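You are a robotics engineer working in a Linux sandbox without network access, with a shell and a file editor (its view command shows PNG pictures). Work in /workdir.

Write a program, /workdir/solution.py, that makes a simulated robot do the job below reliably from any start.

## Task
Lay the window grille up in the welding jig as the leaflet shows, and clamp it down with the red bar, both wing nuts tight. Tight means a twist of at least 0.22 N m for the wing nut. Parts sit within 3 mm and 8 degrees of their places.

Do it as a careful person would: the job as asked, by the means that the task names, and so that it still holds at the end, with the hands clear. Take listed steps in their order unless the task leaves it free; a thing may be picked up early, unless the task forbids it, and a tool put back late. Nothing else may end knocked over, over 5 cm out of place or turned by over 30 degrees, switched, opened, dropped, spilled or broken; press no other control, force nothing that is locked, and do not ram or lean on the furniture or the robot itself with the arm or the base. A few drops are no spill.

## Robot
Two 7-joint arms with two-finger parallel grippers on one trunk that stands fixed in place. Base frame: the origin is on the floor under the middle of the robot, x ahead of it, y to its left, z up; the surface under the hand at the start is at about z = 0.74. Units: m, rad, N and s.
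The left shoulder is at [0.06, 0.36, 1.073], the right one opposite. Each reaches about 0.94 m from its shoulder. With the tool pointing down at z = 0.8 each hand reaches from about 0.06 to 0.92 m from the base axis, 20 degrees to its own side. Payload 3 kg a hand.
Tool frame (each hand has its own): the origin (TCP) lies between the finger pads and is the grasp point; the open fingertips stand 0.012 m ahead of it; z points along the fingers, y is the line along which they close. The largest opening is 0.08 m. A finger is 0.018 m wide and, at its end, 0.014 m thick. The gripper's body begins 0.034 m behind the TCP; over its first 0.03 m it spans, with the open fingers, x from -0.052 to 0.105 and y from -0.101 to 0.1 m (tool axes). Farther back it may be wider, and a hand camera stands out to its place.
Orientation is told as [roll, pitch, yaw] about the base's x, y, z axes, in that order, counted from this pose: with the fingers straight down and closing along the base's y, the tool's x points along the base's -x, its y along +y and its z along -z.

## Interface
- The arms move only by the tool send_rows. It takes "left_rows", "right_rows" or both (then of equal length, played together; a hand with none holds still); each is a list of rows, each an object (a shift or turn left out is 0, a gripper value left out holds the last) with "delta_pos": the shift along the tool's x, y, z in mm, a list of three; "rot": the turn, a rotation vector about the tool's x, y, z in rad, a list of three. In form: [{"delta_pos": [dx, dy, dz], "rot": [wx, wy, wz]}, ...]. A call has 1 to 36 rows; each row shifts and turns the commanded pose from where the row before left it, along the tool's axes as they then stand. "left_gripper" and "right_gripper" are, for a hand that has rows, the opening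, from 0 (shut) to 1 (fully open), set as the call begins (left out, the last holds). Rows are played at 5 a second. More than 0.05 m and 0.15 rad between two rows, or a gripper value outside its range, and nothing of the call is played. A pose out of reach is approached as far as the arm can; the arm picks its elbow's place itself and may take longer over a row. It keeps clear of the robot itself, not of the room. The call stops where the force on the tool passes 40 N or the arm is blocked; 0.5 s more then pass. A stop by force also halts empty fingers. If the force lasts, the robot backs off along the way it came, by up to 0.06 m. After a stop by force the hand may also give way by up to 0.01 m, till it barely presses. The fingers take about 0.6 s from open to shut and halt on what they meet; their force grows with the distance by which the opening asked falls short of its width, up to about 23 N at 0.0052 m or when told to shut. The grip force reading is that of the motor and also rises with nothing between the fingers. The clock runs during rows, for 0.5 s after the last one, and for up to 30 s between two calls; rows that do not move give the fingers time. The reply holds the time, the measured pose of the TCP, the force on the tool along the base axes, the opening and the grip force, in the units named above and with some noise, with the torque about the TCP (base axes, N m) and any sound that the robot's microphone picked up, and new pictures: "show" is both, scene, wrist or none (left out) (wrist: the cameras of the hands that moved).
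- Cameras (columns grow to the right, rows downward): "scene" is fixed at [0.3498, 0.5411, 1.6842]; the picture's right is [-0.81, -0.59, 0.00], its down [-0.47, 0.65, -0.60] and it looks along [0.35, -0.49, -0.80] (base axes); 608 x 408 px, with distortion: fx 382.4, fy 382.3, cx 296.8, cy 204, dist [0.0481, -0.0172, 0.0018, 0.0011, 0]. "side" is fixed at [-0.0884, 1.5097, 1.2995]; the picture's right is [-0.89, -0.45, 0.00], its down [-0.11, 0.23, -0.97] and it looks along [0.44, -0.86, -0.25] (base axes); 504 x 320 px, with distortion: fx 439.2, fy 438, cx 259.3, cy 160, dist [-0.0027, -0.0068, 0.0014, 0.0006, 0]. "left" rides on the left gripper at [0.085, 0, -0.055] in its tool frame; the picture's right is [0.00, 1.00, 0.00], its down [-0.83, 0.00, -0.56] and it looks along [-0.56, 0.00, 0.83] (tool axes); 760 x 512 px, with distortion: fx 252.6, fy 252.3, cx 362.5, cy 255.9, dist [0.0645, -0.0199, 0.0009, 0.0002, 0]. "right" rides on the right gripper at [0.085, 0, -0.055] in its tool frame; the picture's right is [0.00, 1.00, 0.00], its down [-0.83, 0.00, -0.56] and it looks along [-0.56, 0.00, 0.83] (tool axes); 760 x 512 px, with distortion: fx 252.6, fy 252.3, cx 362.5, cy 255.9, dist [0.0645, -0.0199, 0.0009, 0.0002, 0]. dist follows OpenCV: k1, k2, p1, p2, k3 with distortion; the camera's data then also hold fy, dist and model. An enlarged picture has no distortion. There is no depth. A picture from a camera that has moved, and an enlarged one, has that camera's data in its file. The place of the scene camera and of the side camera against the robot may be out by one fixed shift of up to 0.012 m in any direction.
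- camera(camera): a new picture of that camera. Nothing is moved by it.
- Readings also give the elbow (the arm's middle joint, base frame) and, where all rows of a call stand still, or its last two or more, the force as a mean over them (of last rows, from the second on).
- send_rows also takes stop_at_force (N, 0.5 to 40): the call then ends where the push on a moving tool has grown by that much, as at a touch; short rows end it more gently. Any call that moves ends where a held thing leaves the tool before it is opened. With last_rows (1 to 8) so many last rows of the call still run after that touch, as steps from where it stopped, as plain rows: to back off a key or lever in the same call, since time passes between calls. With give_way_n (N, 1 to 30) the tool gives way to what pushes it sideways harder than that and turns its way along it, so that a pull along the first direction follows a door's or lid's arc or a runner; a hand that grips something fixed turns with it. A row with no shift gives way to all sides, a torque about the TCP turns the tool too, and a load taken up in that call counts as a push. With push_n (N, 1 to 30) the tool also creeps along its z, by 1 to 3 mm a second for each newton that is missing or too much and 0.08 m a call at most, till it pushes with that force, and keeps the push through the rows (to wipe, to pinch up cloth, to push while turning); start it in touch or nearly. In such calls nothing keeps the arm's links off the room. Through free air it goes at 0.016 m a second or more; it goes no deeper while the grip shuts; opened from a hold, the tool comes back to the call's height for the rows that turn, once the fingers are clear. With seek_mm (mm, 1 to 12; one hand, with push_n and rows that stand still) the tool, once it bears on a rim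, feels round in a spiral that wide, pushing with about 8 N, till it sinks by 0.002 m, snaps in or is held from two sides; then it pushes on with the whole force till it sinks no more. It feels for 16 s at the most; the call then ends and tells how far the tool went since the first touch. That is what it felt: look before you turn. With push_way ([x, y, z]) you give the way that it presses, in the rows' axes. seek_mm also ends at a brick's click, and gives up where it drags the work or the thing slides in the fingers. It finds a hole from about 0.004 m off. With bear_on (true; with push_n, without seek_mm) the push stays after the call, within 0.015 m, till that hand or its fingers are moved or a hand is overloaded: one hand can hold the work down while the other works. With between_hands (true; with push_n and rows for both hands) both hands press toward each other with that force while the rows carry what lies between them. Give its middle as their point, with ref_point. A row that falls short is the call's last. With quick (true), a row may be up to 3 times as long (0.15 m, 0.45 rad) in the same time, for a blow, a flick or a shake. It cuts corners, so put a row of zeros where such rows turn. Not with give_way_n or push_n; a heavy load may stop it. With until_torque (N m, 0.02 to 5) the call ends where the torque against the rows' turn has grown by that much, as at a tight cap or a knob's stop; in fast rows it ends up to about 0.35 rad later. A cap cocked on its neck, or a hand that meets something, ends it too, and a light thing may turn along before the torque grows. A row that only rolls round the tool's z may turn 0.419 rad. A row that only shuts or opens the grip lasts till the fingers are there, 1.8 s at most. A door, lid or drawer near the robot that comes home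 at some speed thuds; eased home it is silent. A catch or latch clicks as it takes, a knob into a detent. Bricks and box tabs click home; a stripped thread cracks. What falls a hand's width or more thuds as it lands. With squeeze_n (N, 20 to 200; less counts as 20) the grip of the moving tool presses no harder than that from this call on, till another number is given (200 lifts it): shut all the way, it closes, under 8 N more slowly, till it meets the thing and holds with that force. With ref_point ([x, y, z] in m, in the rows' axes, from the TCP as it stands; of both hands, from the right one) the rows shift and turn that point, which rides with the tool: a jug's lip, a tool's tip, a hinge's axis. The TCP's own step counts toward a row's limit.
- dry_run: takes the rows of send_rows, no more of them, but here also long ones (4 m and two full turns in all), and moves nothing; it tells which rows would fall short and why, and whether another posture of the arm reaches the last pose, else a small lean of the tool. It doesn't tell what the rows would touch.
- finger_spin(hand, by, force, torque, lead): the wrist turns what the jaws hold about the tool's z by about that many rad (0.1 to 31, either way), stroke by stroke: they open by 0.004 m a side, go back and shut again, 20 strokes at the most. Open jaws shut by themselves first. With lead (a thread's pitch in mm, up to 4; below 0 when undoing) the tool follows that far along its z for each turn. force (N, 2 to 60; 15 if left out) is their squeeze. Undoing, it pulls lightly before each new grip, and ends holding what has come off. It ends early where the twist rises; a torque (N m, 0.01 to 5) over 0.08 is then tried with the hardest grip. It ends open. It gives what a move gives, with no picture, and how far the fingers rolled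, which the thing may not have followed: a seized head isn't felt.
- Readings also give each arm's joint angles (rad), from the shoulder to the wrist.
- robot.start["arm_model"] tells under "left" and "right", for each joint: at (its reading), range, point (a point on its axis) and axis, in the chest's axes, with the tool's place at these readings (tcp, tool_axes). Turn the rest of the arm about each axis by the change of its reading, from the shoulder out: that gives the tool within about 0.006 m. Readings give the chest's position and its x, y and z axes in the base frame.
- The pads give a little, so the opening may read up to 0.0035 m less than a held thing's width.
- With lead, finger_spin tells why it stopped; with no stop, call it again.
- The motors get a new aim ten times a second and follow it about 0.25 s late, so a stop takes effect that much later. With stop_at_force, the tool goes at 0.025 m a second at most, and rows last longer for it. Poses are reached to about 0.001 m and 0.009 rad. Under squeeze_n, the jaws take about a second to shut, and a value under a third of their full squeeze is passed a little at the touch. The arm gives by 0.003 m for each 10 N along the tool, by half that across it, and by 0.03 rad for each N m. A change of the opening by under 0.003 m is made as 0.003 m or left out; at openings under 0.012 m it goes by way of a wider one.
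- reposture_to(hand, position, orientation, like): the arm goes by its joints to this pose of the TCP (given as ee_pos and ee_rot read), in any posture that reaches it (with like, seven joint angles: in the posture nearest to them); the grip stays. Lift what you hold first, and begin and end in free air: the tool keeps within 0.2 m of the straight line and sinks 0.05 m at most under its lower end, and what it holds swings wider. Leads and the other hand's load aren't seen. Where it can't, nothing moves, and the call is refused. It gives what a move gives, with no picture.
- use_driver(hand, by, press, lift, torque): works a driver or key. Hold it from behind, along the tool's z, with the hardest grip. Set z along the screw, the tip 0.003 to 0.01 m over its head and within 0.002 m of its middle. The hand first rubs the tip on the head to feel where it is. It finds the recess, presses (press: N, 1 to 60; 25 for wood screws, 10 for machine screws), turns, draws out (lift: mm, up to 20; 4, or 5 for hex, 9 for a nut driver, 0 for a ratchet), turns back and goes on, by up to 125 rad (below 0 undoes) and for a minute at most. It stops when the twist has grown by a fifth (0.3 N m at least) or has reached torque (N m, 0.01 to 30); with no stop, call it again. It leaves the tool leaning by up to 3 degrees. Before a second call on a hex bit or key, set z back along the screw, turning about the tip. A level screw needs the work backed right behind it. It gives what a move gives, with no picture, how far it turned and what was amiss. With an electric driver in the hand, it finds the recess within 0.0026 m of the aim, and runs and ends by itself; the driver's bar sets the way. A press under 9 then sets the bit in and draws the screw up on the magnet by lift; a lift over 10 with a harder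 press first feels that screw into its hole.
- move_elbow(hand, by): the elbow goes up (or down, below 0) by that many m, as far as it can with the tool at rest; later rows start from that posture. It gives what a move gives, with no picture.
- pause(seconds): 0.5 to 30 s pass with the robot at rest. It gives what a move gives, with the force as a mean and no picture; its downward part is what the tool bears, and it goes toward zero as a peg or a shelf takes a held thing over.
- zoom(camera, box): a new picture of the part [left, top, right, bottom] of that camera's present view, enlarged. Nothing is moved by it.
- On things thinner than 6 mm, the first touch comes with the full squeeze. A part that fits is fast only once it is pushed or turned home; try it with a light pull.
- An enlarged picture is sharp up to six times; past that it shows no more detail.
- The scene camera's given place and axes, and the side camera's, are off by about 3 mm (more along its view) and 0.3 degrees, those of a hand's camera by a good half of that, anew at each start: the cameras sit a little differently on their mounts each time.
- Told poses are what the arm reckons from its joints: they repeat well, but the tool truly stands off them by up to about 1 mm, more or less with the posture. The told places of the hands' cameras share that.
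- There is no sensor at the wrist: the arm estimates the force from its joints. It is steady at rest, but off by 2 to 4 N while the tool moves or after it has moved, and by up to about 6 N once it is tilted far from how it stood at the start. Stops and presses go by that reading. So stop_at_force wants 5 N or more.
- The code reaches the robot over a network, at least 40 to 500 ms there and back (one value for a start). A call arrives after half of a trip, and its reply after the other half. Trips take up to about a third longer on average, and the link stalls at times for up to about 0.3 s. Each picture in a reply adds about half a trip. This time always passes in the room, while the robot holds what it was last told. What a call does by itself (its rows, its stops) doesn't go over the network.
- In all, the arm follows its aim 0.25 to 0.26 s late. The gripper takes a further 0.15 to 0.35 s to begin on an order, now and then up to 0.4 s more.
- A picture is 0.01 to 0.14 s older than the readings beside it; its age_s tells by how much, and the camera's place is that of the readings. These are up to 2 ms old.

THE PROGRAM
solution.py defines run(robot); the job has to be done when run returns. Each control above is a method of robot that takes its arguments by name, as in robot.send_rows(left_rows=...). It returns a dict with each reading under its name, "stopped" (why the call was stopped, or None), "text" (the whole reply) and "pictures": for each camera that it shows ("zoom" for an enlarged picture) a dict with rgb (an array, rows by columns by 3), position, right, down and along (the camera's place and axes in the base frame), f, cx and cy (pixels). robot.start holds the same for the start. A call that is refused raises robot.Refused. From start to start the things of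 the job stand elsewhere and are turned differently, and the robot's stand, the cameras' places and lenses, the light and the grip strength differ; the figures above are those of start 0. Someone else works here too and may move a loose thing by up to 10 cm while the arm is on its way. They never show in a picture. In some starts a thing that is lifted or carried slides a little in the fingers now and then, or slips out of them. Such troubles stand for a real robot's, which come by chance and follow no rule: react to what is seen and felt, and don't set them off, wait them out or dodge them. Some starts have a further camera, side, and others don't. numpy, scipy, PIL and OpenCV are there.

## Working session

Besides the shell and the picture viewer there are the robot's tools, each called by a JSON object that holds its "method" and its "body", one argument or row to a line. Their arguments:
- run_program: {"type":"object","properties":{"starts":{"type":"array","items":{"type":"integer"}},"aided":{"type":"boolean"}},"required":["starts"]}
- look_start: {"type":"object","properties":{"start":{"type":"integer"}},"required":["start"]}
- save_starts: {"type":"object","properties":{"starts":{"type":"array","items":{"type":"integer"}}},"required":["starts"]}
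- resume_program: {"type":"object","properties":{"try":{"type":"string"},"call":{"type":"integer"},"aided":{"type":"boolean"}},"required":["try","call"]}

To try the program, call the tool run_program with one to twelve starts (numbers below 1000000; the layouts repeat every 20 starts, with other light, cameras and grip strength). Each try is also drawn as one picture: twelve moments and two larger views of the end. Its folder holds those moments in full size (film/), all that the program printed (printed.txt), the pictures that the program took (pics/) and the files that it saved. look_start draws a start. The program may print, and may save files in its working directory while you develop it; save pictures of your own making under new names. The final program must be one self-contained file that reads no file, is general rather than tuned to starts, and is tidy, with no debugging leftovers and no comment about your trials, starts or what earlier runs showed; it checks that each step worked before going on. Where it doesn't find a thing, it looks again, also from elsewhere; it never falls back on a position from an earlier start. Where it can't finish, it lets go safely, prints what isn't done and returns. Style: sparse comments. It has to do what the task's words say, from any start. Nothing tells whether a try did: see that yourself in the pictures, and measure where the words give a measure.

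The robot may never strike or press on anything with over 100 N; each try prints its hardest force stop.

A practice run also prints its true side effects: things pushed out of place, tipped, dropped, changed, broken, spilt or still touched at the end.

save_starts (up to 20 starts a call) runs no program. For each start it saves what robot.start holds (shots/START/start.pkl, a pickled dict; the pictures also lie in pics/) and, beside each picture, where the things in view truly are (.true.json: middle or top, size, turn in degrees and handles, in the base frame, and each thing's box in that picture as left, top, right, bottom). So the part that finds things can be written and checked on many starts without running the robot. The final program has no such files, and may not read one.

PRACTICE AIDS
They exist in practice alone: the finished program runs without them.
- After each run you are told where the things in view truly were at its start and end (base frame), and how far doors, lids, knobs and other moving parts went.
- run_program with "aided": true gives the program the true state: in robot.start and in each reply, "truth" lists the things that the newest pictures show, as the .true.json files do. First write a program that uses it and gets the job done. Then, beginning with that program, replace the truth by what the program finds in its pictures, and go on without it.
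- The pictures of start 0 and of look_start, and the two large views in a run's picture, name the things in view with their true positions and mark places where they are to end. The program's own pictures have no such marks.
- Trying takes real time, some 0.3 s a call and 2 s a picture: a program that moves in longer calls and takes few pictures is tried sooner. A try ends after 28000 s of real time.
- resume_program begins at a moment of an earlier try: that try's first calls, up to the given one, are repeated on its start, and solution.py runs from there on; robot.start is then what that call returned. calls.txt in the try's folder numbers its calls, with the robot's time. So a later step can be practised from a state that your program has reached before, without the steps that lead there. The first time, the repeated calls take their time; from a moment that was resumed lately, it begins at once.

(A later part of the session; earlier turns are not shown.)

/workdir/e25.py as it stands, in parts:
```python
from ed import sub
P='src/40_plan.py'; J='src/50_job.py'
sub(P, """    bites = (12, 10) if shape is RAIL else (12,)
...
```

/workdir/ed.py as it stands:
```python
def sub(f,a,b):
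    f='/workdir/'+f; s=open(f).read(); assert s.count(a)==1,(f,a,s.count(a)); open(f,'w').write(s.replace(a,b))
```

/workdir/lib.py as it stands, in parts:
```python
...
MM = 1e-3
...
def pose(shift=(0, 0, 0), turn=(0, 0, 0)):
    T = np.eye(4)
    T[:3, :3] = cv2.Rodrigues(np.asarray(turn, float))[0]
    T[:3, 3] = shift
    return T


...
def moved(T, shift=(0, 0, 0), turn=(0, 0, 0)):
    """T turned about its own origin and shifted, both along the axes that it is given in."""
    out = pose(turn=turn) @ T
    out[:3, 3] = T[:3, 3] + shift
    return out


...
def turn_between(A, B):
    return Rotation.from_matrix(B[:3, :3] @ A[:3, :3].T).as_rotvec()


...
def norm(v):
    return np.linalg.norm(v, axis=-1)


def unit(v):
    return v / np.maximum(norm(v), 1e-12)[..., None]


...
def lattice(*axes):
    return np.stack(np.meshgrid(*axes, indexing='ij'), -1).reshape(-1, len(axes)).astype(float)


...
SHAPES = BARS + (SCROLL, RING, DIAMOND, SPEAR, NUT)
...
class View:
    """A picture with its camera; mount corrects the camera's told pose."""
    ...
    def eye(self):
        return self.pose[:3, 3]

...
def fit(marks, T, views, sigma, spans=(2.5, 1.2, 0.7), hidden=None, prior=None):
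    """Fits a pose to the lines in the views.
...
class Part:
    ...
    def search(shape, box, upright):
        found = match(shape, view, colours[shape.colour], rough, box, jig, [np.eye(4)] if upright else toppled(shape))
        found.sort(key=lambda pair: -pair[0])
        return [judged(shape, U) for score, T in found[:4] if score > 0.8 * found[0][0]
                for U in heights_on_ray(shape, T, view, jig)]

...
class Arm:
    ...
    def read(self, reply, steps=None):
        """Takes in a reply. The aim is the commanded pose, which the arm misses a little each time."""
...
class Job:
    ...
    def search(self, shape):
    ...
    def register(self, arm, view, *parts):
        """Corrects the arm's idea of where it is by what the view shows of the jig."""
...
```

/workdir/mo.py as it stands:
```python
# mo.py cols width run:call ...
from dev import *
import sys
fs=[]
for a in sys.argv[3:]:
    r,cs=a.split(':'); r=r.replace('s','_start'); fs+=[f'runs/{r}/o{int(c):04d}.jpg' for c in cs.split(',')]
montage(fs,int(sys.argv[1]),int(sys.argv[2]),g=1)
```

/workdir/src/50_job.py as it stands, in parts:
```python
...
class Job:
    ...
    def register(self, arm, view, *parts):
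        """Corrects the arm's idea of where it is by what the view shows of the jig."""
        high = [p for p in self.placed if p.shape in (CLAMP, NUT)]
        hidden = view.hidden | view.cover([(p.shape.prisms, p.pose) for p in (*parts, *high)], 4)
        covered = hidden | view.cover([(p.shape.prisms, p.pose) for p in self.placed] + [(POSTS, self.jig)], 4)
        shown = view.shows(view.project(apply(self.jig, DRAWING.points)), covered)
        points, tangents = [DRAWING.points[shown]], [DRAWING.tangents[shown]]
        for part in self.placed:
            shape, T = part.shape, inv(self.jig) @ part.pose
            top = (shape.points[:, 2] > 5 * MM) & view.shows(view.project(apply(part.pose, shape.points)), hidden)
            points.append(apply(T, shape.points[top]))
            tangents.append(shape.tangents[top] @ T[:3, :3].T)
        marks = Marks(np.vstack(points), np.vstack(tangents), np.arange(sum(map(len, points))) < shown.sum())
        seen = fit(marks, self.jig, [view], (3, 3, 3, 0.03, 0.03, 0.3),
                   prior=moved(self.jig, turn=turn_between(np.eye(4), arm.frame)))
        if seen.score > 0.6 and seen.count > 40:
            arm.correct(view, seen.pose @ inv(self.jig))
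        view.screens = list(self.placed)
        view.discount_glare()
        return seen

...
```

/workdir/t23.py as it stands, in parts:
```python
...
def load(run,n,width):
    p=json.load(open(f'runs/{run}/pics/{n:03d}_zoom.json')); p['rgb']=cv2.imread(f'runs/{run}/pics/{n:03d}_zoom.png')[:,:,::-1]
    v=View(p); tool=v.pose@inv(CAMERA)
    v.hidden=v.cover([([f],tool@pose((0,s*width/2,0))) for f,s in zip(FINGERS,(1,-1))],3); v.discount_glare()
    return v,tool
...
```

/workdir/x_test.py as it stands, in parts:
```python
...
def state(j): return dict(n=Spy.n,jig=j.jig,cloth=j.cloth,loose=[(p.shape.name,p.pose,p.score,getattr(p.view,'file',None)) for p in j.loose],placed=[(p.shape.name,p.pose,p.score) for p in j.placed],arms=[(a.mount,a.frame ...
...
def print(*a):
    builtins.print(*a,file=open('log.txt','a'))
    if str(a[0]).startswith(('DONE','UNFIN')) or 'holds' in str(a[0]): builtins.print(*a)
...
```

View /workdir/v/a.png

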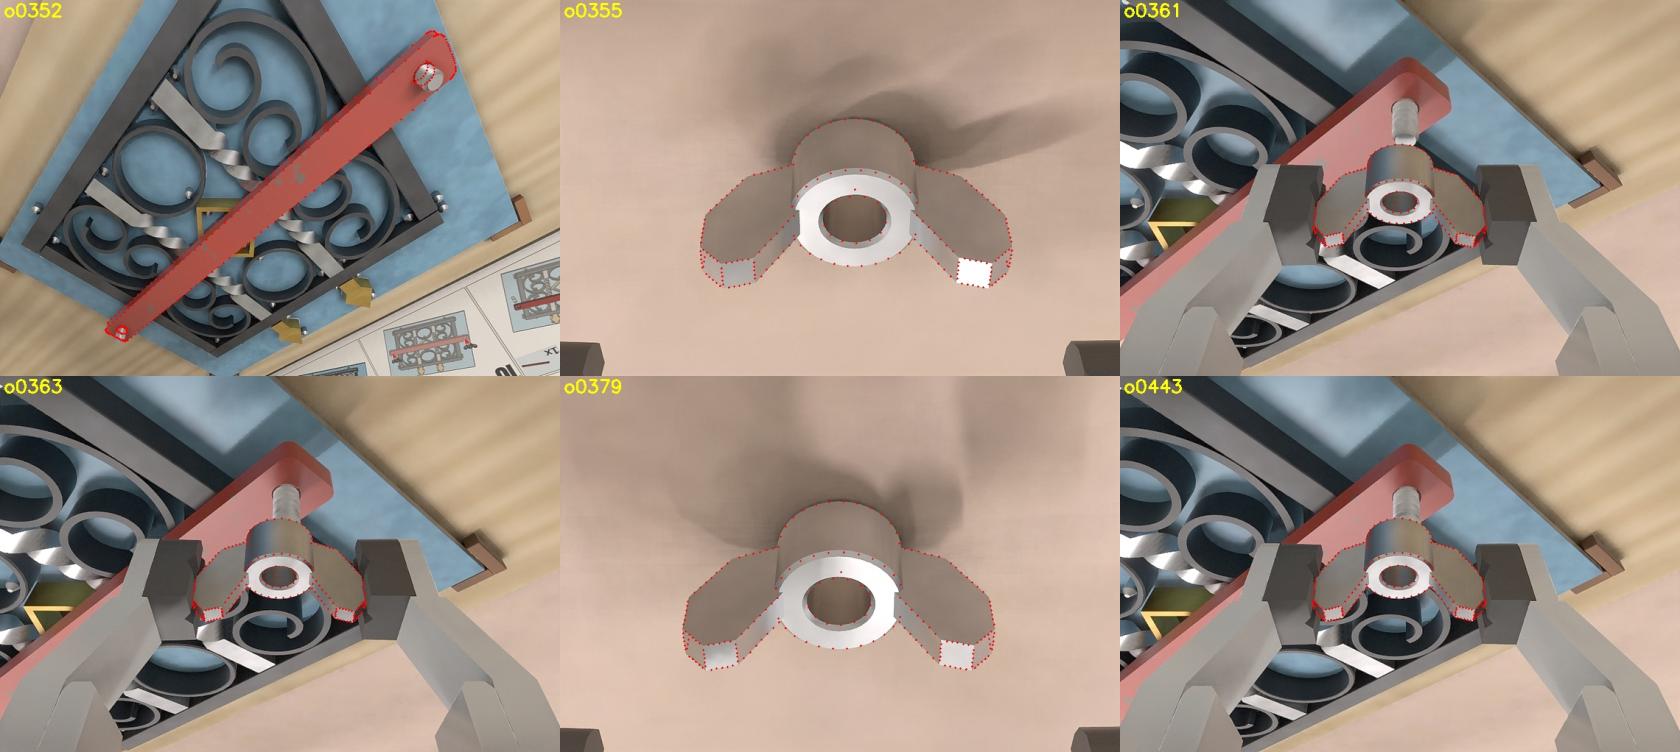

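```bash
cd /workdir; grep -H " register " runs/04[4-9]*/log.txt runs/05*/log.txt | grep -v 052_start204 | sed 's/runs.//; s/.log.txt://' | awk '$4<0.9' | cut -c1-110 | head -90; sed -n '/^def fit(/,/^def /p' src/2*.py
```

```text
044_start143  #246 register 0.87 n254 [ 1.6  0.9 -0.8][0.  0.  0.1]
044_start143  #457 register 0.51 n307 [-0.5  0.4  0.7][-0.  -0.   0.1]
044_start143  #463 register 0.46 n393 [-0.2  0.7  0.3][-0. -0.  0.]
044_start143  #465 register 0.48 n375 [-0.5  0.9  1. ][-0.  -0.  -0.1]
044_start143  #471 register 0.45 n421 [-1.2  0.9  0.5][-0.  -0.   0.1]
044_start143  #480 register 0.64 n524 [-0.1  0.3 -0.8][-0.  -0.   0.2]
044_start143  #482 register 0.66 n494 [ 0.  -0.   0.2][0. 0. 0.]
044_start143  #491 register 0.62 n420 [ 0.  -0.1  0.7][0. 0. 0.]
044_start143  #496 register 0.61 n430 [ 0.1 -0.4 -0.2][ 0.  0. -0.]
044_start143  #526 register 0.68 n819 [-0.2  0.   0. ][-0.   0.   0.2]
044_start143  #579 register 0.59 n238 [0.3 0.  0.7][-0.  -0.  -0.2]
044_start149  #286 register 0.61 n412 [-0.3 -0.4  0.3][ 0.  -0.   0.1]
044_start149  #288 register 0.64 n324 [ 0.  -0.2 -0.1][-0. -0.  0.]
044_start149  #291 register 0.68 n161 [ 0.2 -0.9 -0.6][0. 0. 0.]
044_start149  #299 register 0.60 n249 [-0.1  0.5 -0.4][ 0.   0.  -0.1]
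044_start149  #301 register 0.58 n236 [ 0.2  0.6 -0.5][ 0.  0. -0.]
044_start149  #313 register 0.58 n350 [-0.2  1.4 -0.7][-0.  0. -0.]
044_start149  #315 register 0.64 n397 [-0.2  1.5  0.1][-0. -0. -0.]
044_start149  #323 register 0.59 n247 [-0.1  0.1 -0.1][-0.   0.  -0.2]
044_start149  #325 register 0.60 n236 [-0.   0.3 -0.3][ 0.  -0.  -0.1]
044_start149  #337 register 0.55 n347 [-0.1  0.9 -0.1][-0.  0.  0.]
044_start149  #339 register 0.67 n397 [-0.4  0.9  0.3][-0. -0.  0.]
044_start149  #347 register 0.62 n251 [ 0.   0.4 -0.4][ 0.   0.  -0.1]
044_start149  #349 register 0.64 n232 [-0.3  0.3 -0.5][ 0. -0.  0.]
044_start149  #361 register 0.56 n352 [0.3 0.3 0.1][-0.  0. -0.]
044_start149  #363 register 0.66 n389 [-0.2  0.5  0.7][-0. -0. -0.]
044_start149  #379 register 0.57 n250 [-0.4  0.4 -0.4][ 0.   0.  -0.2]
044_start149  #381 register 0.67 n239 [-0.3  0.3 -0.7][ 0.   0.  -0.1]
044_start149  #393 register 0.55 n350 [-0.2  0.6  0.3][-0.   0.  -0.1]
044_start149  #395 register 0.66 n387 [-0.3  0.7  0.8][-0.  -0.  -0.1]
044_start149  #403 register 0.60 n253 [-0.2  0.2 -0.6][ 0.   0.  -0.2]
044_start149  #405 register 0.63 n233 [-0.2 -0.  -0.2][ 0.  -0.   0.1]
044_start149  #417 register 0.55 n348 [0.1 0.6 0.3][-0.   0.  -0.1]
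044_start149  #419 register 0.66 n383 [-0.3  0.7  1. ][-0. -0. -0.]
044_start149  #427 register 0.58 n248 [ 0.   0.2 -0.3][ 0.   0.  -0.3]
044_start149  #429 register 0.62 n232 [-0.3  0.5 -0.5][ 0.   0.  -0.2]
044_start149  #441 register 0.55 n350 [ 0.1  0.6 -0. ][-0.   0.  -0.1]
044_start149  #443 register 0.66 n392 [-0.3  0.5  0.3][-0. -0. -0.]
044_start149  #445 register 0.69 n147 [ 0.5 -0.9 -0. ][0.  0.  0.2]
044_start149  #451 register 0.59 n255 [-0.   0.2 -0.3][ 0.  -0.  -0.1]
044_start149  #453 register 0.62 n239 [-0.1  0.5 -0.7][ 0.   0.  -0.1]
044_start149  #465 register 0.53 n350 [-0.1  0.5  0.3][-0.  0. -0.]
044_start149  #467 register 0.67 n381 [-0.3  0.7  0.9][-0. -0. -0.]
044_start149  #469 register 0.68 n149 [ 0.6 -1.  -0.2][ 0.  -0.   0.3]
044_start149  #475 register 0.59 n249 [-0.3  0.3 -0.3][ 0.   0.  -0.3]
044_start149  #477 register 0.67 n237 [-0.1  0.2 -0.7][ 0.   0.  -0.2]
044_start149  #489 register 0.52 n346 [-0.3  0.5  0.2][-0.   0.  -0.1]
044_start149  #491 register 0.66 n391 [-0.3  0.9  0.9][-0.  -0.  -0.1]
044_start149  #493 register 0.68 n145 [ 0.4 -1.  -0.2][0.  0.  0.2]
044_start149  #499 register 0.56 n248 [-0.1  0.  -0.4][ 0.   0.  -0.2]
044_start149  #501 register 0.61 n234 [-0.3  0.4 -0.7][ 0.   0.  -0.2]
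044_start149  #513 register 0.55 n351 [-0.   0.5  0.5][-0.   0.  -0.1]
044_start149  #515 register 0.62 n397 [-0.4  0.5  0.7][-0. -0. -0.]
044_start149  #517 register 0.65 n147 [ 0.8 -0.9 -0.2][ 0.  -0.   0.3]
044_start149  #523 register 0.55 n252 [-0.3  0.3 -0.4][ 0.   0.  -0.3]
044_start149  #525 register 0.68 n237 [-0.4  0.4 -0.4][-0.   0.  -0.3]
044_start149  #537 register 0.53 n348 [0.1 0.5 0.1][-0.  0. -0.]
044_start149  #539 register 0.65 n389 [-0.3  0.7  0.7][-0. -0.  0.]
044_start149  #541 register 0.66 n146 [ 0.8 -1.1 -0.3][0.  0.  0.2]
044_start149  #547 register 0.57 n258 [-0.4  0.1 -0.3][ 0.   0.  -0.2]
044_start149  #549 register 0.58 n235 [-0.5  0.3 -0.3][ 0.   0.  -0.2]
044_start149  #561 register 0.54 n351 [-0.6  0.8 -0.4][-0.   0.  -0.3]
044_start149  #563 register 0.63 n387 [-0.9  0.9  0.1][-0.  -0.  -0.3]
044_start149  #573 register 0.66 n153 [ 0.9 -0.8 -0.2][ 0.  -0.   0.3]
044_start149  #579 register 0.59 n250 [-0.4  0.  -0.4][ 0.   0.  -0.4]
044_start149  #581 register 0.64 n235 [-0.3 -0.  -0.1][ 0.   0.  -0.3]
044_start149  #593 register 0.53 n350 [-0.3  0.8 -0.1][-0.   0.  -0.1]
044_start149  #595 register 0.63 n394 [-0.5  0.9  0.5][-0. -0. -0.]
044_start149  #597 register 0.67 n143 [ 0.6 -1.  -0.2][0.  0.  0.3]
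044_start149  #603 register 0.61 n248 [-0.   0.  -0.7][-0.   0.  -0.3]
044_start149  #605 register 0.61 n232 [-0.3  0.3  0. ][ 0. -0.  0.]
044_start149  #617 register 0.54 n351 [-0.1  0.4  0.3][-0.   0.  -0.1]
044_start149  #619 register 0.62 n390 [-0.3  0.3  0.4][-0.  -0.  -0.1]
044_start149  #621 register 0.70 n155 [ 0.8 -0.7 -0. ][0.  0.  0.4]
044_start149  #627 register 0.57 n253 [-0.3 -0.  -0.3][-0.   0.  -0.3]
044_start149  #629 register 0.62 n234 [-0.4  0.  -0.6][-0.   0.  -0.3]
044_start149  #641 register 0.54 n350 [-0.2  0.8  0.5][-0.   0.  -0.1]
044_start149  #643 register 0.62 n394 [-0.4  0.7  0.7][-0. -0. -0.]
044_start149  #645 register 0.68 n147 [ 0.9 -0.7 -0. ][ 0.  -0.   0.3]
044_start149  #651 register 0.58 n247 [-0.2  0.2 -0.5][ 0.   0.  -0.3]
044_start149  #653 register 0.61 n235 [-0.5  0.4 -0.7][ 0.   0.  -0.3]
044_start149  #665 register 0.50 n347 [0.  0.3 0.3][-0. -0. -0.]
044_start149  #667 register 0.62 n383 [-0.4  0.5  0.6][-0. -0. -0.]
044_start149  #669 register 0.67 n150 [ 0.9 -0.9  0.2][0.  0.  0.3]
044_start149  #675 register 0.58 n248 [-0.4  0.2 -0.4][-0.   0.  -0.3]
044_start149  #677 register 0.59 n232 [-0.4  0.2 -0.6][ 0.   0.  -0.3]
044_start149  #689 register 0.50 n356 [-0.5  0.7 -0.4][-0.   0.  -0.3]
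044_start149  #691 register 0.62 n384 [-0.6  0.8  0. ][-0.  -0.  -0.3]
044_start149  #693 register 0.70 n150 [ 1.  -0.7 -0.4][0.  0.  0.4]
044_start149  #699 register 0.56 n247 [-0.6 -0.1 -0. ][-0.   0.  -0.4]
def fit(marks, T, views, sigma, spans=(2.5, 1.2, 0.7), hidden=None, prior=None):
    """Fits a pose to the lines in the views.

    sigma tells how far it may stray from the prior: mm along and degrees about the base's axes.
    The score is the share of the visible marks that lie on a line.
    """
    prior = T if prior is None else prior
    hidden = hidden or [view.hidden for view in views]
    stiffness = np.diag(1 / (np.array(sigma) * np.repeat([MM, DEG], 3)) ** 2)
    for span in spans:
        seen = [(view, find_lines(marks, T, view, mask, span * MM)) for view, mask in zip(views, hidden)]
        for slack in (1.0, 0.6, 0.35, 0.25):
            A = stiffness.copy()
            b = stiffness @ np.r_[prior[:3, 3] - T[:3, 3], turn_between(T, prior)]
            for view, lines in seen:
                if lines is None:
                    continue
                chosen, target, normal, scale, reach, _, strength = lines
                world = apply(T, marks.points[chosen])
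                pixels = view.project(world)
                miss = ((target - pixels) * normal).sum(1)
                nudged = view.project(world[:, None] + np.eye(3) * 0.1 * MM) - pixels[:, None]
                J = (nudged * normal[:, None]).sum(2) / (0.1 * MM)
                J = np.c_[J, np.cross(world - T[:3, 3], J)]
                weight = strength / (1 + (miss / (slack * reach)) ** 2) ** 2 / (1.5 ** 2 + (0.3 * MM * scale) ** 2)
                A += (J.T * weight) @ J
                b += (J.T * weight) @ miss
            step = np.linalg.solve(A, b)
            T = moved(T, step[:3], step[3:])
    hits, due, count = 0.0, 1e-6, 0
    for view, mask in zip(views, hidden):
        lines = find_lines(marks, T, view, mask, 0.6 * MM)
        if lines is not None:
            hit = (np.abs(lines.offset) < 0.6 * lines.reach) * np.minimum(2 * lines.strength, 1)
            outline = marks.outline_from(apply(inv(T), view.eye))[lines.chosen]
            hits, due, count = hits + hit.sum(), due + np.where(outline, 1, 0.3 + 0.7 * hit).sum(), count + len(hit)
    return Fit(T, hits / due, count)


# ---------------------------------------------------------------- finding things

ENOUGH_COLOUR = {'iron': 0.75, 'red': 0.7, 'brass': 0.55, 'steel': 0.4}


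@dataclass(eq=False)
class Part:
    shape: Shape
    pose: np.ndarray
    score: float = 1.0
    view: View = None

    @property
    def at(self):
        return self.pose[:3, 3]

    @property
    def merit(self):
        """A part seen aslant or on its edge is more easily mistaken."""
        on_edge = self.shape in (DIAMOND, SPEAR) and tilt_of(self.pose) > 45 * DEG
        return self.score - 0.6 * (1 - unit(self.view.eye - self.at)[2]) - 0.15 * on_edge if self.view else 0.0

    def distance(self, points):
        return self.shape.distance(apply(inv(self.pose), points))


def gap(shape, A, B):
```

```bash
cd /workdir; cat src/20_vision.py | sed -n 1,105p; sed -n 278,306p src/10_shapes.py
```

```text
# ---------------------------------------------------------------- vision

class View:
    """A picture with its camera; mount corrects the camera's told pose."""

    def __init__(self, picture, mount=np.eye(4)):
        self.rgb = np.ascontiguousarray(picture['rgb'], np.float32)
        axes = np.c_[picture['right'], picture['down'], picture['along']]
        self.pose = pose(picture['position'], Rotation.from_matrix(axes).as_rotvec()) @ mount
        self.focal = np.array([picture['f'], picture.get('fy', picture['f'])])
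        self.centre = np.array([picture['cx'], picture['cy']]) - 0.5
        self.dist = picture.get('dist')
        self.size = np.array(self.rgb.shape[1::-1])
        self.log = np.log(cv2.GaussianBlur(self.rgb, (0, 0), 0.8) + 20)
        self.slope = [cv2.Sobel(self.log, -1, i, 1 - i, scale=1 / 8) for i in (1, 0)]
        self.hidden, self.screens = self.blank(), []

    @property
    def eye(self):
        return self.pose[:3, 3]

    def blank(self):
        return np.zeros(self.rgb.shape[:2], np.uint8)

    def discount_glare(self):
        """Takes the edges in linear light, where bright metal does not look wider than it is."""
        light = np.exp(2 * self.log)
        around = cv2.GaussianBlur(light, (0, 0), 3)
        self.slope = [cv2.Sobel(light, -1, i, 1 - i, scale=1 / 16) / around for i in (1, 0)]

    def project(self, points):
        q = (np.asarray(points) - self.eye) @ self.pose[:3, :3]
        p = np.clip(q[..., :2] / np.maximum(q[..., 2:], 5 * MM), -20, 20)
        if self.dist is not None:
            k1, k2, p1, p2, k3 = self.dist
            r2 = np.minimum((p ** 2).sum(-1, keepdims=True), 4)
            p = p * (1 + k1 * r2 + k2 * r2 ** 2 + k3 * r2 ** 3 + 2 * (p @ [p2, p1])[..., None]) + r2 * [p2, p1]
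        return p * self.focal + self.centre

    def on_level(self, pixels, z):
        p = (np.asarray(pixels) - self.centre) / self.focal
        ray = p @ self.pose[:3, :2].T + self.pose[:3, 2]
        return self.eye + ray * (z - self.eye[2]) / np.minimum(ray[..., 2:], -1e-3)

    def scale(self, point):
        """Pixels per metre."""
        return self.focal[0] / np.maximum((point - self.eye) @ self.pose[:3, 2], 0.02)

    def scale_on(self, level):
        return self.scale(self.on_level(self.size / 2, level[2, 3]))

    def shows(self, pixels, hidden=None):
        inside = ((pixels > 3) & (pixels < self.size - 4)).all(-1)
        cell = np.where(inside[..., None], pixels + 0.5, 0).astype(int)
        return inside & ((self.hidden if hidden is None else hidden)[cell[..., 1], cell[..., 0]] == 0)

    def cover(self, things, margin=0):
        """The pixels that these (prisms, pose) pairs cover."""
        mask = self.blank()
        for prisms, T in things:
            for prism in prisms:
                low, high = ([np.round(self.project(apply(T, rim)) * 4).astype(np.int32) for rim in prism.rims(z)]
                             for z in (prism.z0, prism.z1))
                for cap in (low, high):
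                    cv2.fillPoly(mask, cap, 1, shift=2)
                for a, b in zip(low, high):
                    for quad in np.stack([a, b, np.roll(b, 1, 0), np.roll(a, 1, 0)], 1):
                        cv2.fillConvexPoly(mask, quad, 1, shift=2)
        return cv2.dilate(mask, np.ones((2 * margin + 1,) * 2, np.uint8))


def sample(image, pixels):
    """The image's values at an (n, m, 2) array of pixels."""
    return cv2.remap(image, np.ascontiguousarray(pixels, np.float32), None, cv2.INTER_LINEAR)


Lines = collections.namedtuple('Lines', 'chosen pixels normal scale reach offset strength')


def find_lines(marks, T, view, hidden, span):
    """Looks across each visible mark for its line in the picture."""
    world = apply(T, marks.points)
    keep = marks.seen_from(apply(inv(T), view.eye)) & view.shows(view.project(world), hidden)
    for part in view.screens:
        keep[keep] = ~part.shape.hides(apply(inv(part.pose), world[keep]), apply(inv(part.pose), view.eye))
    if keep.sum() < 3:
        return None
    points, world, ridge = marks.points[keep], world[keep], marks.ridge[keep]
    pixels = view.project(world)
    tangent = unit(view.project(apply(T, points + marks.tangents[keep] * 0.1 * MM)) - pixels)
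    normal = tangent @ [[0, 1], [-1, 0]]
    scale = view.scale(world)
    reach = np.maximum(span * scale, 2.0)
    steps = np.linspace(-1, 1, 2 * int(np.clip(reach.max(), 5, 30)) + 1)
    probe = pixels[:, None] + normal[:, None] * (reach[:, None] * steps)[..., None]
    probes = [probe + (tangent * k * np.maximum(0.4 * MM * scale, 0.7)[:, None])[:, None] for k in (-1, 0, 1)]
    gx, gy = (sum(sample(g, p) for p in probes) / 3 for g in view.slope)
    nx, ny = normal.T[:, :, None, None]
    response = norm(gx * nx + gy * ny) - norm(gy * nx - gx * ny)
    if ridge.any():
        side = (normal * np.maximum(0.7 * MM * scale, 1.5)[:, None])[:, None]
        red = np.ascontiguousarray(view.log[..., 0])
        left, middle, right = (sum(sample(red, p + k * side) for p in probes) / 3 for k in (-1, 0, 1))

PINS = MM * np.array(sorted(
    {(i * x, j * y) for i in (1, -1) for j in (1, -1)
     for x, y in [(18, 0), (35.2, 0), (81, 25), (81, 44), (81, 94), (81, 113), (90.5, 113), (100, 80)]}
    | {(x, j * y) for j in (1, -1) for x, y in [(102.5, 25), (102.5, 44), (131.8, 27), (131.8, 42)]}))
STUDS = MM * np.array([(0, -STUD_SPAN), (0, STUD_SPAN)])
PLATE = MM * np.array([(-108, -148), (143, 148)])
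BOARD = MM * np.array([(-142.5, -430), (177.5, 430)])
BOARD_TOP, TABLE_TOP = -6 * MM, -16 * MM
SIDE_WALL, BACK_WALL = -0.585, 0.37
LEAFLET_FOOT, LEAFLET_HALF_WIDTH = 185 * MM, 212 * MM
POSTS = ([Prism([circle(3, *p / MM, n=12)], 0, 8) for p in PINS]
         + [Prism([circle(4, *p / MM, n=12)], 0, STUD_HEIGHT) for p in STUDS])
LEAFLET_AREA = Prism([[(182, -16), (330, -16), (280, 250), (182, 10)]], -276, 243, pose(turn=(np.pi / 2, 0, 0)))


def jig_marks():
    """The drawing on the plate."""
    lines = [(circle(25.5, n=4), True)]
    for i in (1, -1):
        lines += [([(-83, i * y), (83, i * y)], False) for y in (34.5, 103.5)]
        lines += [([(i * 90.5, -108), (i * 90.5, 108)], False), (circle(26.5, i * 56.3), True),
                  (SPEAR_OUTLINE + [117, i * 34.5], True)]
        lines += [((SCROLL_LINE + [x, 69]) * [1, i], False) for x in (42.2, -42.2)]
    points, tangents = zip(*(along_line(np.array(line) * MM, 3 * MM, closed) for line, closed in lines))
    return Marks(at_height(np.vstack(points), 0.5 * MM), at_height(np.vstack(tangents), 0), ridge=True)


DRAWING = jig_marks()
```

```bash
cd /workdir; grep -H " register " runs/03[0-3]*/log.txt runs/04[4-9]*/log.txt runs/05*/log.txt | grep -v "052_start204\|044_start143\|044_start149\|031_" | sed 's/runs.//; s/.log.txt://' | tr -d '[]' | sed 's/\([0-9.]\)-/\1 -/g' | awk '$4<0.75 || ($6*$6+$7*$7+$8*$8)>4' | cut -c1-100 | awk '{c[$1]++; if (c[$1]<=6) print}' | head -100; python mo.py 2 760 052s204:330,335
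```

```text
030_start103  #218 register 0.90 n251  0.2  1.5 -1.50.  0.  0.1
030_start105  #270 register 0.64 n314 0.5 0.5 0.9 -0.  -0.  -0.2
030_start105  #272 register 0.63 n279  0.1  0.2 -0.  0. -0.  0.
032_start121  #462 register 0.83 n386 -1.5 -0.6  1.3 0.  -0.   0.1
032_start127  #325 register 0.69 n213 -0.1  0.8 -1.8 0.   0.  -0.1
032_start129  #339 register 0.72 n29 0.6 0.6 0.5 0.  -0.  -0.3
032_start129  #484 register 0.66 n556 -1.8 -1.1  1.1 0.  -0.   0.1
032_start129  #539 register 0.59 n407 0.  0.  0.5 0.  -0.   0.4
032_start129  #563 register 0.68 n373 -0.4  0.2  0.2 0.  -0.   0.1
032_start129  #573 register 0.69 n388  0.1 -0.6 -0.40. 0. 0.
033_start133  #305 register 0.68 n234 -0.1  1.1 -0.4 -0.   0.  -0.2
033_start136  #322 register 0.82 n249 2.  1.4 0.5 0.  0. -0.
033_start136  #390 register 0.69 n891  0.9 -1.  -0.2 0.  -0.   0.1
033_start136  #392 register 0.68 n800  0.1 -0.6  0.1 -0.   0.   0.3
033_start136  #399 register 0.69 n601 -0.8 -0.  -0.4 0.  -0.  -0.1
033_start136  #476 register 0.69 n579  0.7 -0.6  0.5 -0.  -0.   0.1
033_start137  #334 register 0.62 n234  0.7  1.6 -3.  0.  -0.  -0.1
033_start137  #336 register 0.84 n2097 -0.6 -1.7  1.9 -0. -0. -0.
033_start142  #216 register 0.70 n494 -0.1  0.4 -0.1 -0.   0.  -0.2
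033_start142  #379 register 0.63 n277 -0.1 -0.2  0.2 -0.  -0.  -0.1
033_start142  #381 register 0.78 n219 0.4 1.1 1.7 -0.  -0.  -0.1
033_start142  #397 register 0.64 n291  0.1 -0.4 -1.3 -0.  -0.  -0.1
033_start142  #399 register 0.62 n260 -0.1  0.  -0.1 -0.  0.  0.
044_start150  #303 register 0.55 n333 1.4 0.1 0.70.  0.  0.1
044_start150  #305 register 0.50 n283  1.  -0.1  0.20.  0.  0.1
044_start150  #404 register 0.68 n224  0.1  0.5 -0.3 0.  -0.  -0.1
044_start150  #405 register 0.69 n224 -0.1  0.   0. -0.  0. -0.
044_start150  #467 register 0.42 n212  0.6  0.1 -0.9 -0.  -0.  -0.3
044_start150  #485 register 0.58 n261 -0.8  0.4  1.3 0.  -0.   0.1
045_start149  #295 register 0.62 n145  0.4 -0.7 -0.70. 0. 0.
045_start149  #301 register 0.56 n249 -0.1  0.3 -0.3 0.  -0.  -0.1
045_start149  #303 register 0.60 n240 -0.   0.4 -0.3 0. -0. -0.
045_start149  #315 register 0.56 n347  0.1  1.  -0. -0. -0. -0.
045_start149  #317 register 0.64 n391 -0.5  1.1  0.5 -0. -0.  0.
045_start149  #319 register 0.72 n152  0.4 -1.5 -0.20. 0. 0.
047_start166  #500 register 0.65 n633 -0.3  1.   0.3 0.  0. -0.
047_start166  #514 register 0.66 n633 -0.5  1.7  0.4 0. -0. -0.
047_start176  #364 register 0.95 n212 -0.6 -1.7  1.6 -0.  -0.   0.2
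047_start176  #385 register 0.83 n284  1.7 -1.3  0.9 -0.  -0.  -0.1
047_start176  #394 register 0.83 n252 -1.6  0.8 -1.4 0.  0. -0.
048_start161  #368 register 0.62 n613  2.3 -1.1  0.3 0.   0.  -0.3
048_start167  #258 register 0.65 n1063 -0.3 -0.4  0.  0. -0.  0.
048_start167  #260 register 0.68 n853  0.2 -0.3 -0.6 -0.  0.  0.
048_start167  #327 register 0.66 n225 -0.5  1.4 -0.  0.   0.  -0.1
048_start167  #374 register 0.77 n804  1.1 -2.   0.1 -0.   0.  -0.2
048_start186  #262 register 0.88 n401 -1.   0.7  1.6 -0.  -0.  -0.2
048_start186  #355 register 0.70 n236  1.2  0.6 -0.90.  0.  0.1
048_start186  #390 register 0.68 n239 -0.1  0.1 -0.10.  0.  0.1
048_start186  #420 register 0.51 n300  2.1 -0.9  0.9 -0.  -0.   0.2
048_start186  #422 register 0.48 n270 2.6 0.1 1.9 -0.  -0.   0.1
048_start186  #429 register 0.71 n255  1.1 -0.9 -0.9 -0.   0.  -0.2
048_start196  #186 register 0.66 n404  0.8 -0.6  0.5 -0.  0.  0.
048_start196  #290 register 0.63 n413  0.5  0.  -0.4 0.  -0.   0.1
048_start196  #325 register 0.66 n403  0.5 -0.1 -0.3 0. -0.  0.
048_start196  #386 register 0.65 n223 -0.5  1.5 -1.2 0.   0.  -0.1
048_start196  #388 register 0.69 n192  0.1 -0.1 -0. -0.  0. -0.
048_start196  #395 register 0.85 n212  0.8 -1.9  0.6 0.  -0.  -0.1
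050_start206  #307 register 0.90 n222 -0.7 -1.9  0.1 -0.  -0.   0.1
050_start206  #337 register 0.92 n240 -1.4  0.8  1.3 0.  0. -0.
050_start209  #215 register 0.87 n187  0.9 -1.7 -0.7 0.   0.  -0.1
050_start209  #362 register 0.70 n220  0.4 -0.5  0.20. 0. 0.
050_start209  #399 register 0.88 n257 -1.5  1.6  1.6 -0.  0.  0.
050_start209  #411 register 0.83 n1155  0.4 -0.9 -2.2 -0.  0.  0.
050_start213  #341 register 0.70 n210 -0.1  0.5 -0.9 -0.  -0.  -0.2
052_start208  #207 register 0.86 n489  0.9  0.8 -1.8 0.   0.  -0.6
052_start208  #298 register 0.73 n386  0.9  0.3 -1.4 -0.  -0.  -0.1
052_start208  #392 register 0.38 n590  0.2  0.9 -1. -0.   0.   0.1
052_start208  #399 register 0.85 n215  0.5 -1.6 -1.4 -0.   0.  -0.2
052_start215  #291 register 0.67 n225 -0.1 -0.  -0.50.  0.  0.1
052_start215  #293 register 0.69 n163 0.1 0.1 0.3 0.  -0.  -0.1[ WARN:0@0.330] global loadsave.cpp:275 findDecoder imread_('runs/052_start204/o0335.jpg'): can't open/read file: check file path/integrity
Traceback (most recent call last):
  File "/workdir/mo.py", line 7, in <module>
    montage(fs,int(sys.argv[1]),int(sys.argv[2]),g=1)
    ~~~~~~~^^^^^^^^^^^^^^^^^^^^^^^^^^^^^^^^^^^^^^^^^^
  File "/workdir/dev.py", line 23, in montage
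    ims=[cv2.resize(i,(w,h),interpolation=cv2.INTER_AREA) for i in ims]
         ~~~~~~~~~~^^^^^^^^^^^^^^^^^^^^^^^^^^^^^^^^^^^^^^
cv2.error: OpenCV(4.12.0) /io/opencv/modules/imgproc/src/resize.cpp:4208: error: (-215:Assertion failed) !ssize.empty() in function 'resize'
```

View /workdir/v/a.png

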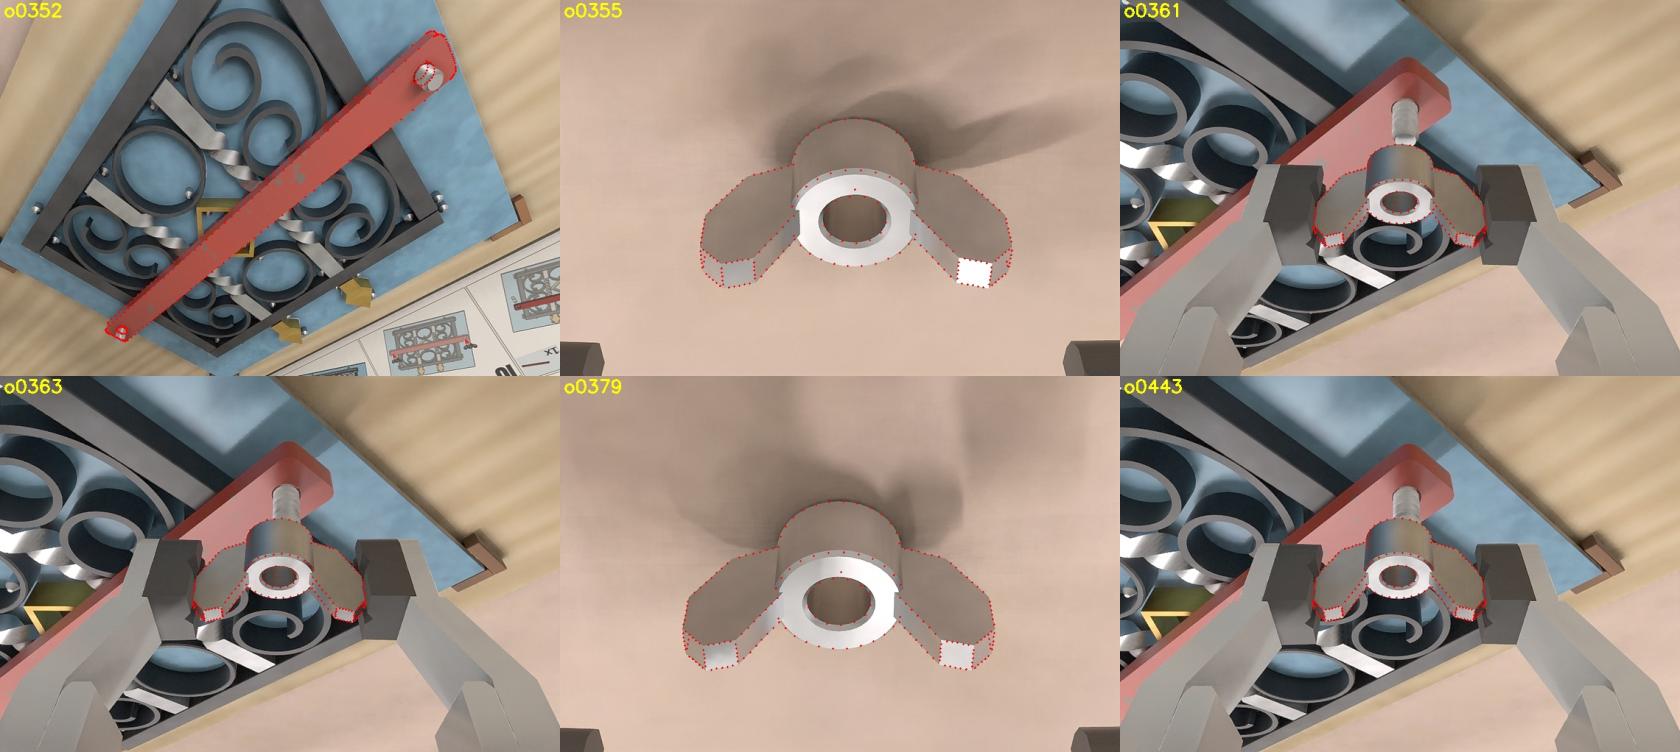

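```bash
cd /workdir; cat > t30.py <<'EOF'
import sys,glob,re,os,pickle,time,types
import numpy as np
exec(''.join(open(f).read() for f in sorted(glob.glob('src/*.py'))))
np.set_printoptions(precision=1,suppress=True,linewidth=200)
N={s.name:s for s in SHAPES}
class A:
    frame=np.eye(4); err=None
    def correct(s,view,error): s.err=error
def case(run,n,shift):
    st=max((int(re.search(r'state(\d+)',f)[1]),f) for f in glob.glob(f'runs/{run}/state*.pkl') if int(re.search(r'state(\d+)',f)[1])<n)[1]
    d=pickle.load(open(st,'rb')); p=pickle.load(open(f'runs/{run}/o{n:04d}.pkl','rb'))
    j=Job.__new__(Job); j.jig=d['jig']; j.placed=[Part(N[e[0]],e[1]) for e in d['placed']]
    v=View(p); v.hidden=p['hidden']; v.pose[:3,3]+=shift
    a=A(); t=time.process_time()
    g=moved(p['guess'],shift)
    r=j.register(a,v,Part(N[p['shape']],g))
    return r,(r.pose[:3,3]-j.jig[:3,3]-shift)*1e3,a.err is not None,time.process_time()-t,p['shape']
if __name__=='__main__':
    if sys.argv[1]=='one':
        for x in sys.argv[2:]:
            run,ns=x.split(':')
            for n in ns.split(','):
                r,e,ok,t,s=case(run,int(n),np.zeros(3)); print(run,n,s,f'{r.score:.2f} n{r.count}',e,ok,f'{t:.1f}s')
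    else:
        rng=np.random.default_rng(0); R=[]
        for run in sys.argv[2:]:
            L=open(f'runs/{run}/log.txt').read().split('\n'); ns=[]
            for i,l in enumerate(L):
                if ' lower ' in l:
                    k=[m for m in L[:i] if ' track ' in m][-1]; ns.append(int(k.split()[0][1:]))
            for n in ns:
                sh=unit(rng.normal(size=3))*float(sys.argv[1])*MM
                r,e,ok,t,s=case(run,n,sh); R.append((norm(e),ok,t))
                if norm(e)>1 or not ok: print(run,n,s,f'{r.score:.2f} n{r.count}',e,ok,f'{t:.1f}s')
        R=np.array(R); print(len(R),'good',((R[:,0]<1)&(R[:,1]>0)).sum(),'wrong accepted',((R[:,0]>=1)&(R[:,1]>0)).sum(),'time',R[:,2].mean())
EOF
export OMP_NUM_THREADS=1; python t30.py one 052_start204:330,361,363,385,443 052_start208:392 048_start186:420,422 048_start161:368; python t30.py 3.3 052_start200 052_start205 052_start214 052_start215 | tail -45; sed -n '/^def best_of/,/^def /p;/^def edge_maps/,/^def /p;/^def nudges/,/^def /p' src/2*.py src/10*.py
```

```text
052_start204 330 spear tip 0.70 n233 [ 0.   0.1 -0.1] True 0.0s
052_start204 361 wing nut 0.52 n598 [-0.4 -1.   1.7] False 0.0s
052_start204 363 wing nut 0.47 n597 [-0.4 -0.8  1.6] False 0.0s
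052_start204 385 wing nut 0.44 n614 [-0.8 -0.3  1.3] False 0.0s
052_start204 443 wing nut 0.45 n584 [-0.6 -0.6  1.3] False 0.0s
052_start208 392 wing nut 0.37 n599 [ 0.2  1.  -1.1] False 0.0s
048_start186 420 spear tip 0.50 n300 [ 2.1 -0.9  0.9] False 0.0s
048_start186 422 spear tip 0.48 n270 [2.6 0.  2. ] False 0.0s
048_start161 368 wing nut 0.84 n606 [ 0.5  1.3 -0.9] True 0.0s
052_start200 201 ring 0.31 n533 [ 3.2  0.4 -0. ] False 0.0s
052_start200 220 ring 0.38 n803 [-2.4 -0.7 -0.7] False 0.0s
052_start200 239 diamond 0.44 n814 [ 1.1 -0.1 -0.9] False 0.0s
052_start200 257 spear tip 0.38 n233 [-3.5 -1.   1.2] False 0.0s
052_start200 332 wing nut 0.35 n657 [-2.3 -1.3 -0.4] False 0.0s
052_start200 371 wing nut 0.46 n373 [ 3.5 -1.2 -2.2] False 0.0s
052_start205 169 scroll 0.33 n261 [-1.  -1.5  0.8] False 0.0s
052_start205 205 ring 0.57 n506 [ 1.1 -0.3 -0.7] False 0.0s
052_start205 231 ring 0.33 n925 [-1.8  1.  -1.5] False 0.1s
052_start205 248 diamond 0.37 n800 [ 0.  -3.   1.1] False 0.0s
052_start205 283 spear tip 0.39 n321 [-0.8  1.6  2. ] False 0.0s
052_start205 360 wing nut 0.42 n300 [ 3.3  1.5 -2.1] False 0.0s
052_start214 181 scroll 0.34 n268 [-1.  -1.1 -1.5] False 0.0s
052_start214 197 ring 0.27 n519 [ 3.4 -1.2 -1.4] False 0.0s
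052_start214 216 ring 0.28 n948 [-1.9 -1.4 -1. ] False 0.0s
052_start214 235 diamond 0.38 n759 [-1.2 -0.3  2.5] False 0.0s
052_start214 253 spear tip 0.42 n249 [ 1.1  0.2 -0.1] False 0.0s
052_start214 283 spear tip 0.37 n285 [-1.2  0.   4.4] False 0.0s
052_start214 303 clamp bar 0.49 n1244 [1.5 0.7 2.2] False 0.0s
052_start214 319 wing nut 0.40 n251 [-1.9 -0.3  3.2] False 0.0s
052_start214 360 wing nut 0.38 n300 [ 3.9 -0.6 -0.3] False 0.0s
052_start215 208 scroll 0.40 n548 [-1.2  2.2  1.8] False 0.0s
052_start215 264 diamond 0.40 n757 [ 0.3 -1.7  1.8] False 0.0s
052_start215 284 spear tip 0.60 n211 [ 1.1  0.6 -1.2] True 0.0s
052_start215 303 spear tip 0.38 n236 [-2.2  1.9 -1.5] False 0.0s
052_start215 326 clamp bar 0.47 n1230 [ 1.8  0.2 -1.7] False 0.0s
72 good 46 wrong accepted 1 time 0.03616028875000004
def edge_maps(view, spread):
    """For eight directions, whether an edge runs across it within so many pixels."""
    maps = []
    for angle in np.arange(8) * np.pi / 8:
        c, s = np.float32(np.cos(angle)), np.float32(np.sin(angle))
        edge = norm(view.slope[0] * c + view.slope[1] * s) - 1.5 * norm(view.slope[1] * c - view.slope[0] * s)
        across = np.zeros((3, 3), np.uint8)
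        for k in (-1, 0, 1):
            across[1 + round(k * s), 1 + round(k * c)] = 1
        edge = ramp(edge, 0.008, 0.04) * (edge >= cv2.dilate(edge, across))
        edge = cv2.dilate(edge, np.ones((2 * max(round(spread), 1) + 1,) * 2, np.uint8))
        maps.append(cv2.GaussianBlur(edge, (0, 0), max(spread / 2, 0.6)))
    return np.array(maps)


def edge_pixels(shape, poses, view, chosen):
def nudges(*ranges):
    """Steps along and about x, y and z; each range is a pair of limit and count."""
    steps = lattice(*(np.linspace(-limit, limit, count) for limit, count in ranges))
    poses = np.tile(np.eye(4), (len(steps), 1, 1))
    poses[:, :3, :3], poses[:, :3, 3] = Rotation.from_rotvec(steps[:, 3:]).as_matrix(), steps[:, :3]
    return poses


def about(T, steps):
def best_of(shape, poses, view, edges):
    return poses[edge_scores(shape, poses, view, edges).argmax()]


def slid(shape, T, view, edges):
```

```bash
cd /workdir; cat > e26.py <<'EOF'
from ed import sub
J='src/50_job.py'
sub(J, """        seen = fit(marks, self.jig, [view], (3, 3, 3, 0.03, 0.03, 0.3),
                   prior=moved(self.jig, turn=turn_between(np.eye(4), arm.frame)))
        if seen.score > 0.6 and seen.count > 40:
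""", """        fit_from = functools.partial(fit, marks, views=[view], sigma=(3, 3, 3, 0.03, 0.03, 0.3),
                                     prior=moved(self.jig, turn=turn_between(np.eye(4), arm.frame)))

        def merit(result):
            return result.score - 0.04 * norm((result.pose - self.jig)[:3, 3]) / MM

        seen = fit_from(self.jig)
        if merit(seen) < 0.75:
            seen = max((fit_from(moved(self.jig, step * MM)) for step in lattice(*[(-2.5, 0, 2.5)] * 3)), key=merit)
        if merit(seen) > 0.58 and seen.count > 40:
""")
EOF
python e26.py; export OMP_NUM_THREADS=1; python t30.py one 052_start204:330,361,363,385,443 052_start208:392 048_start186:420,422 048_start161:368 044_start149:299,313,337,361 044_start150:303,305,467,485 044_start143:457,463,471 2>&1; (python t30.py 3.3 052_start200 052_start205 052_start214 052_start215 > a33.txt &  python t30.py 0 052_start200 052_start205 052_start214 052_start215 052_start211 052_start217 052_start219 052_start208 > a0.txt; wait); cat a33.txt a0.txt
```

```text
052_start204 330 spear tip 0.71 n233 [ 0. -0. -0.] True 0.2s
052_start204 361 wing nut 0.88 n588 [-0.4 -3.   3.7] True 0.4s
052_start204 363 wing nut 0.88 n582 [-0.2 -3.   3.8] True 0.4s
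052_start204 385 wing nut 0.89 n596 [-0.9 -2.9  3.9] True 0.4s
052_start204 443 wing nut 0.89 n573 [-0.6 -3.   3.7] True 0.4s
052_start208 392 wing nut 0.90 n597 [ 0.2 -2.4 -1. ] True 0.4s
048_start186 420 spear tip 0.81 n298 [ 2.  -1.2 -1.3] True 0.4s
048_start186 422 spear tip 0.81 n268 [ 2.  -0.9 -1.6] True 0.3s
048_start161 368 wing nut 0.84 n606 [ 0.5  1.3 -0.9] True 0.0s
044_start149 299 scroll 0.60 n249 [-0.1  0.6 -0.4] False 0.3s
044_start149 313 scroll 0.60 n369 [-0.2  1.4 -0.7] False 0.4s
044_start149 337 scroll 0.59 n366 [-0.1  0.9 -0.1] False 0.4s
044_start149 361 scroll 0.59 n370 [0.3 0.4 0.1] False 0.4s
044_start150 303 spear tip 0.59 n333 [ 0.6  0.9 -0.1] False 0.4s
044_start150 305 spear tip 0.60 n282 [ 0.5  0.6 -0.4] False 0.3s
044_start150 467 wing nut 0.62 n210 [0.3 0.4 0.7] True 0.2s
044_start150 485 wing nut 0.59 n261 [-0.8  0.4  1.3] False 0.2s
044_start143 457 scroll 0.52 n307 [-0.5  0.4  0.6] False 0.5s
044_start143 463 scroll 0.49 n393 [-0.3  0.8  0.4] False 0.4s
044_start143 471 scroll 0.50 n436 [-1.7  1.   0.7] False 0.5s
72 good 72 wrong accepted 0 time 0.26728383199999994
144 good 144 wrong accepted 0 time 0.048777703868055494
```

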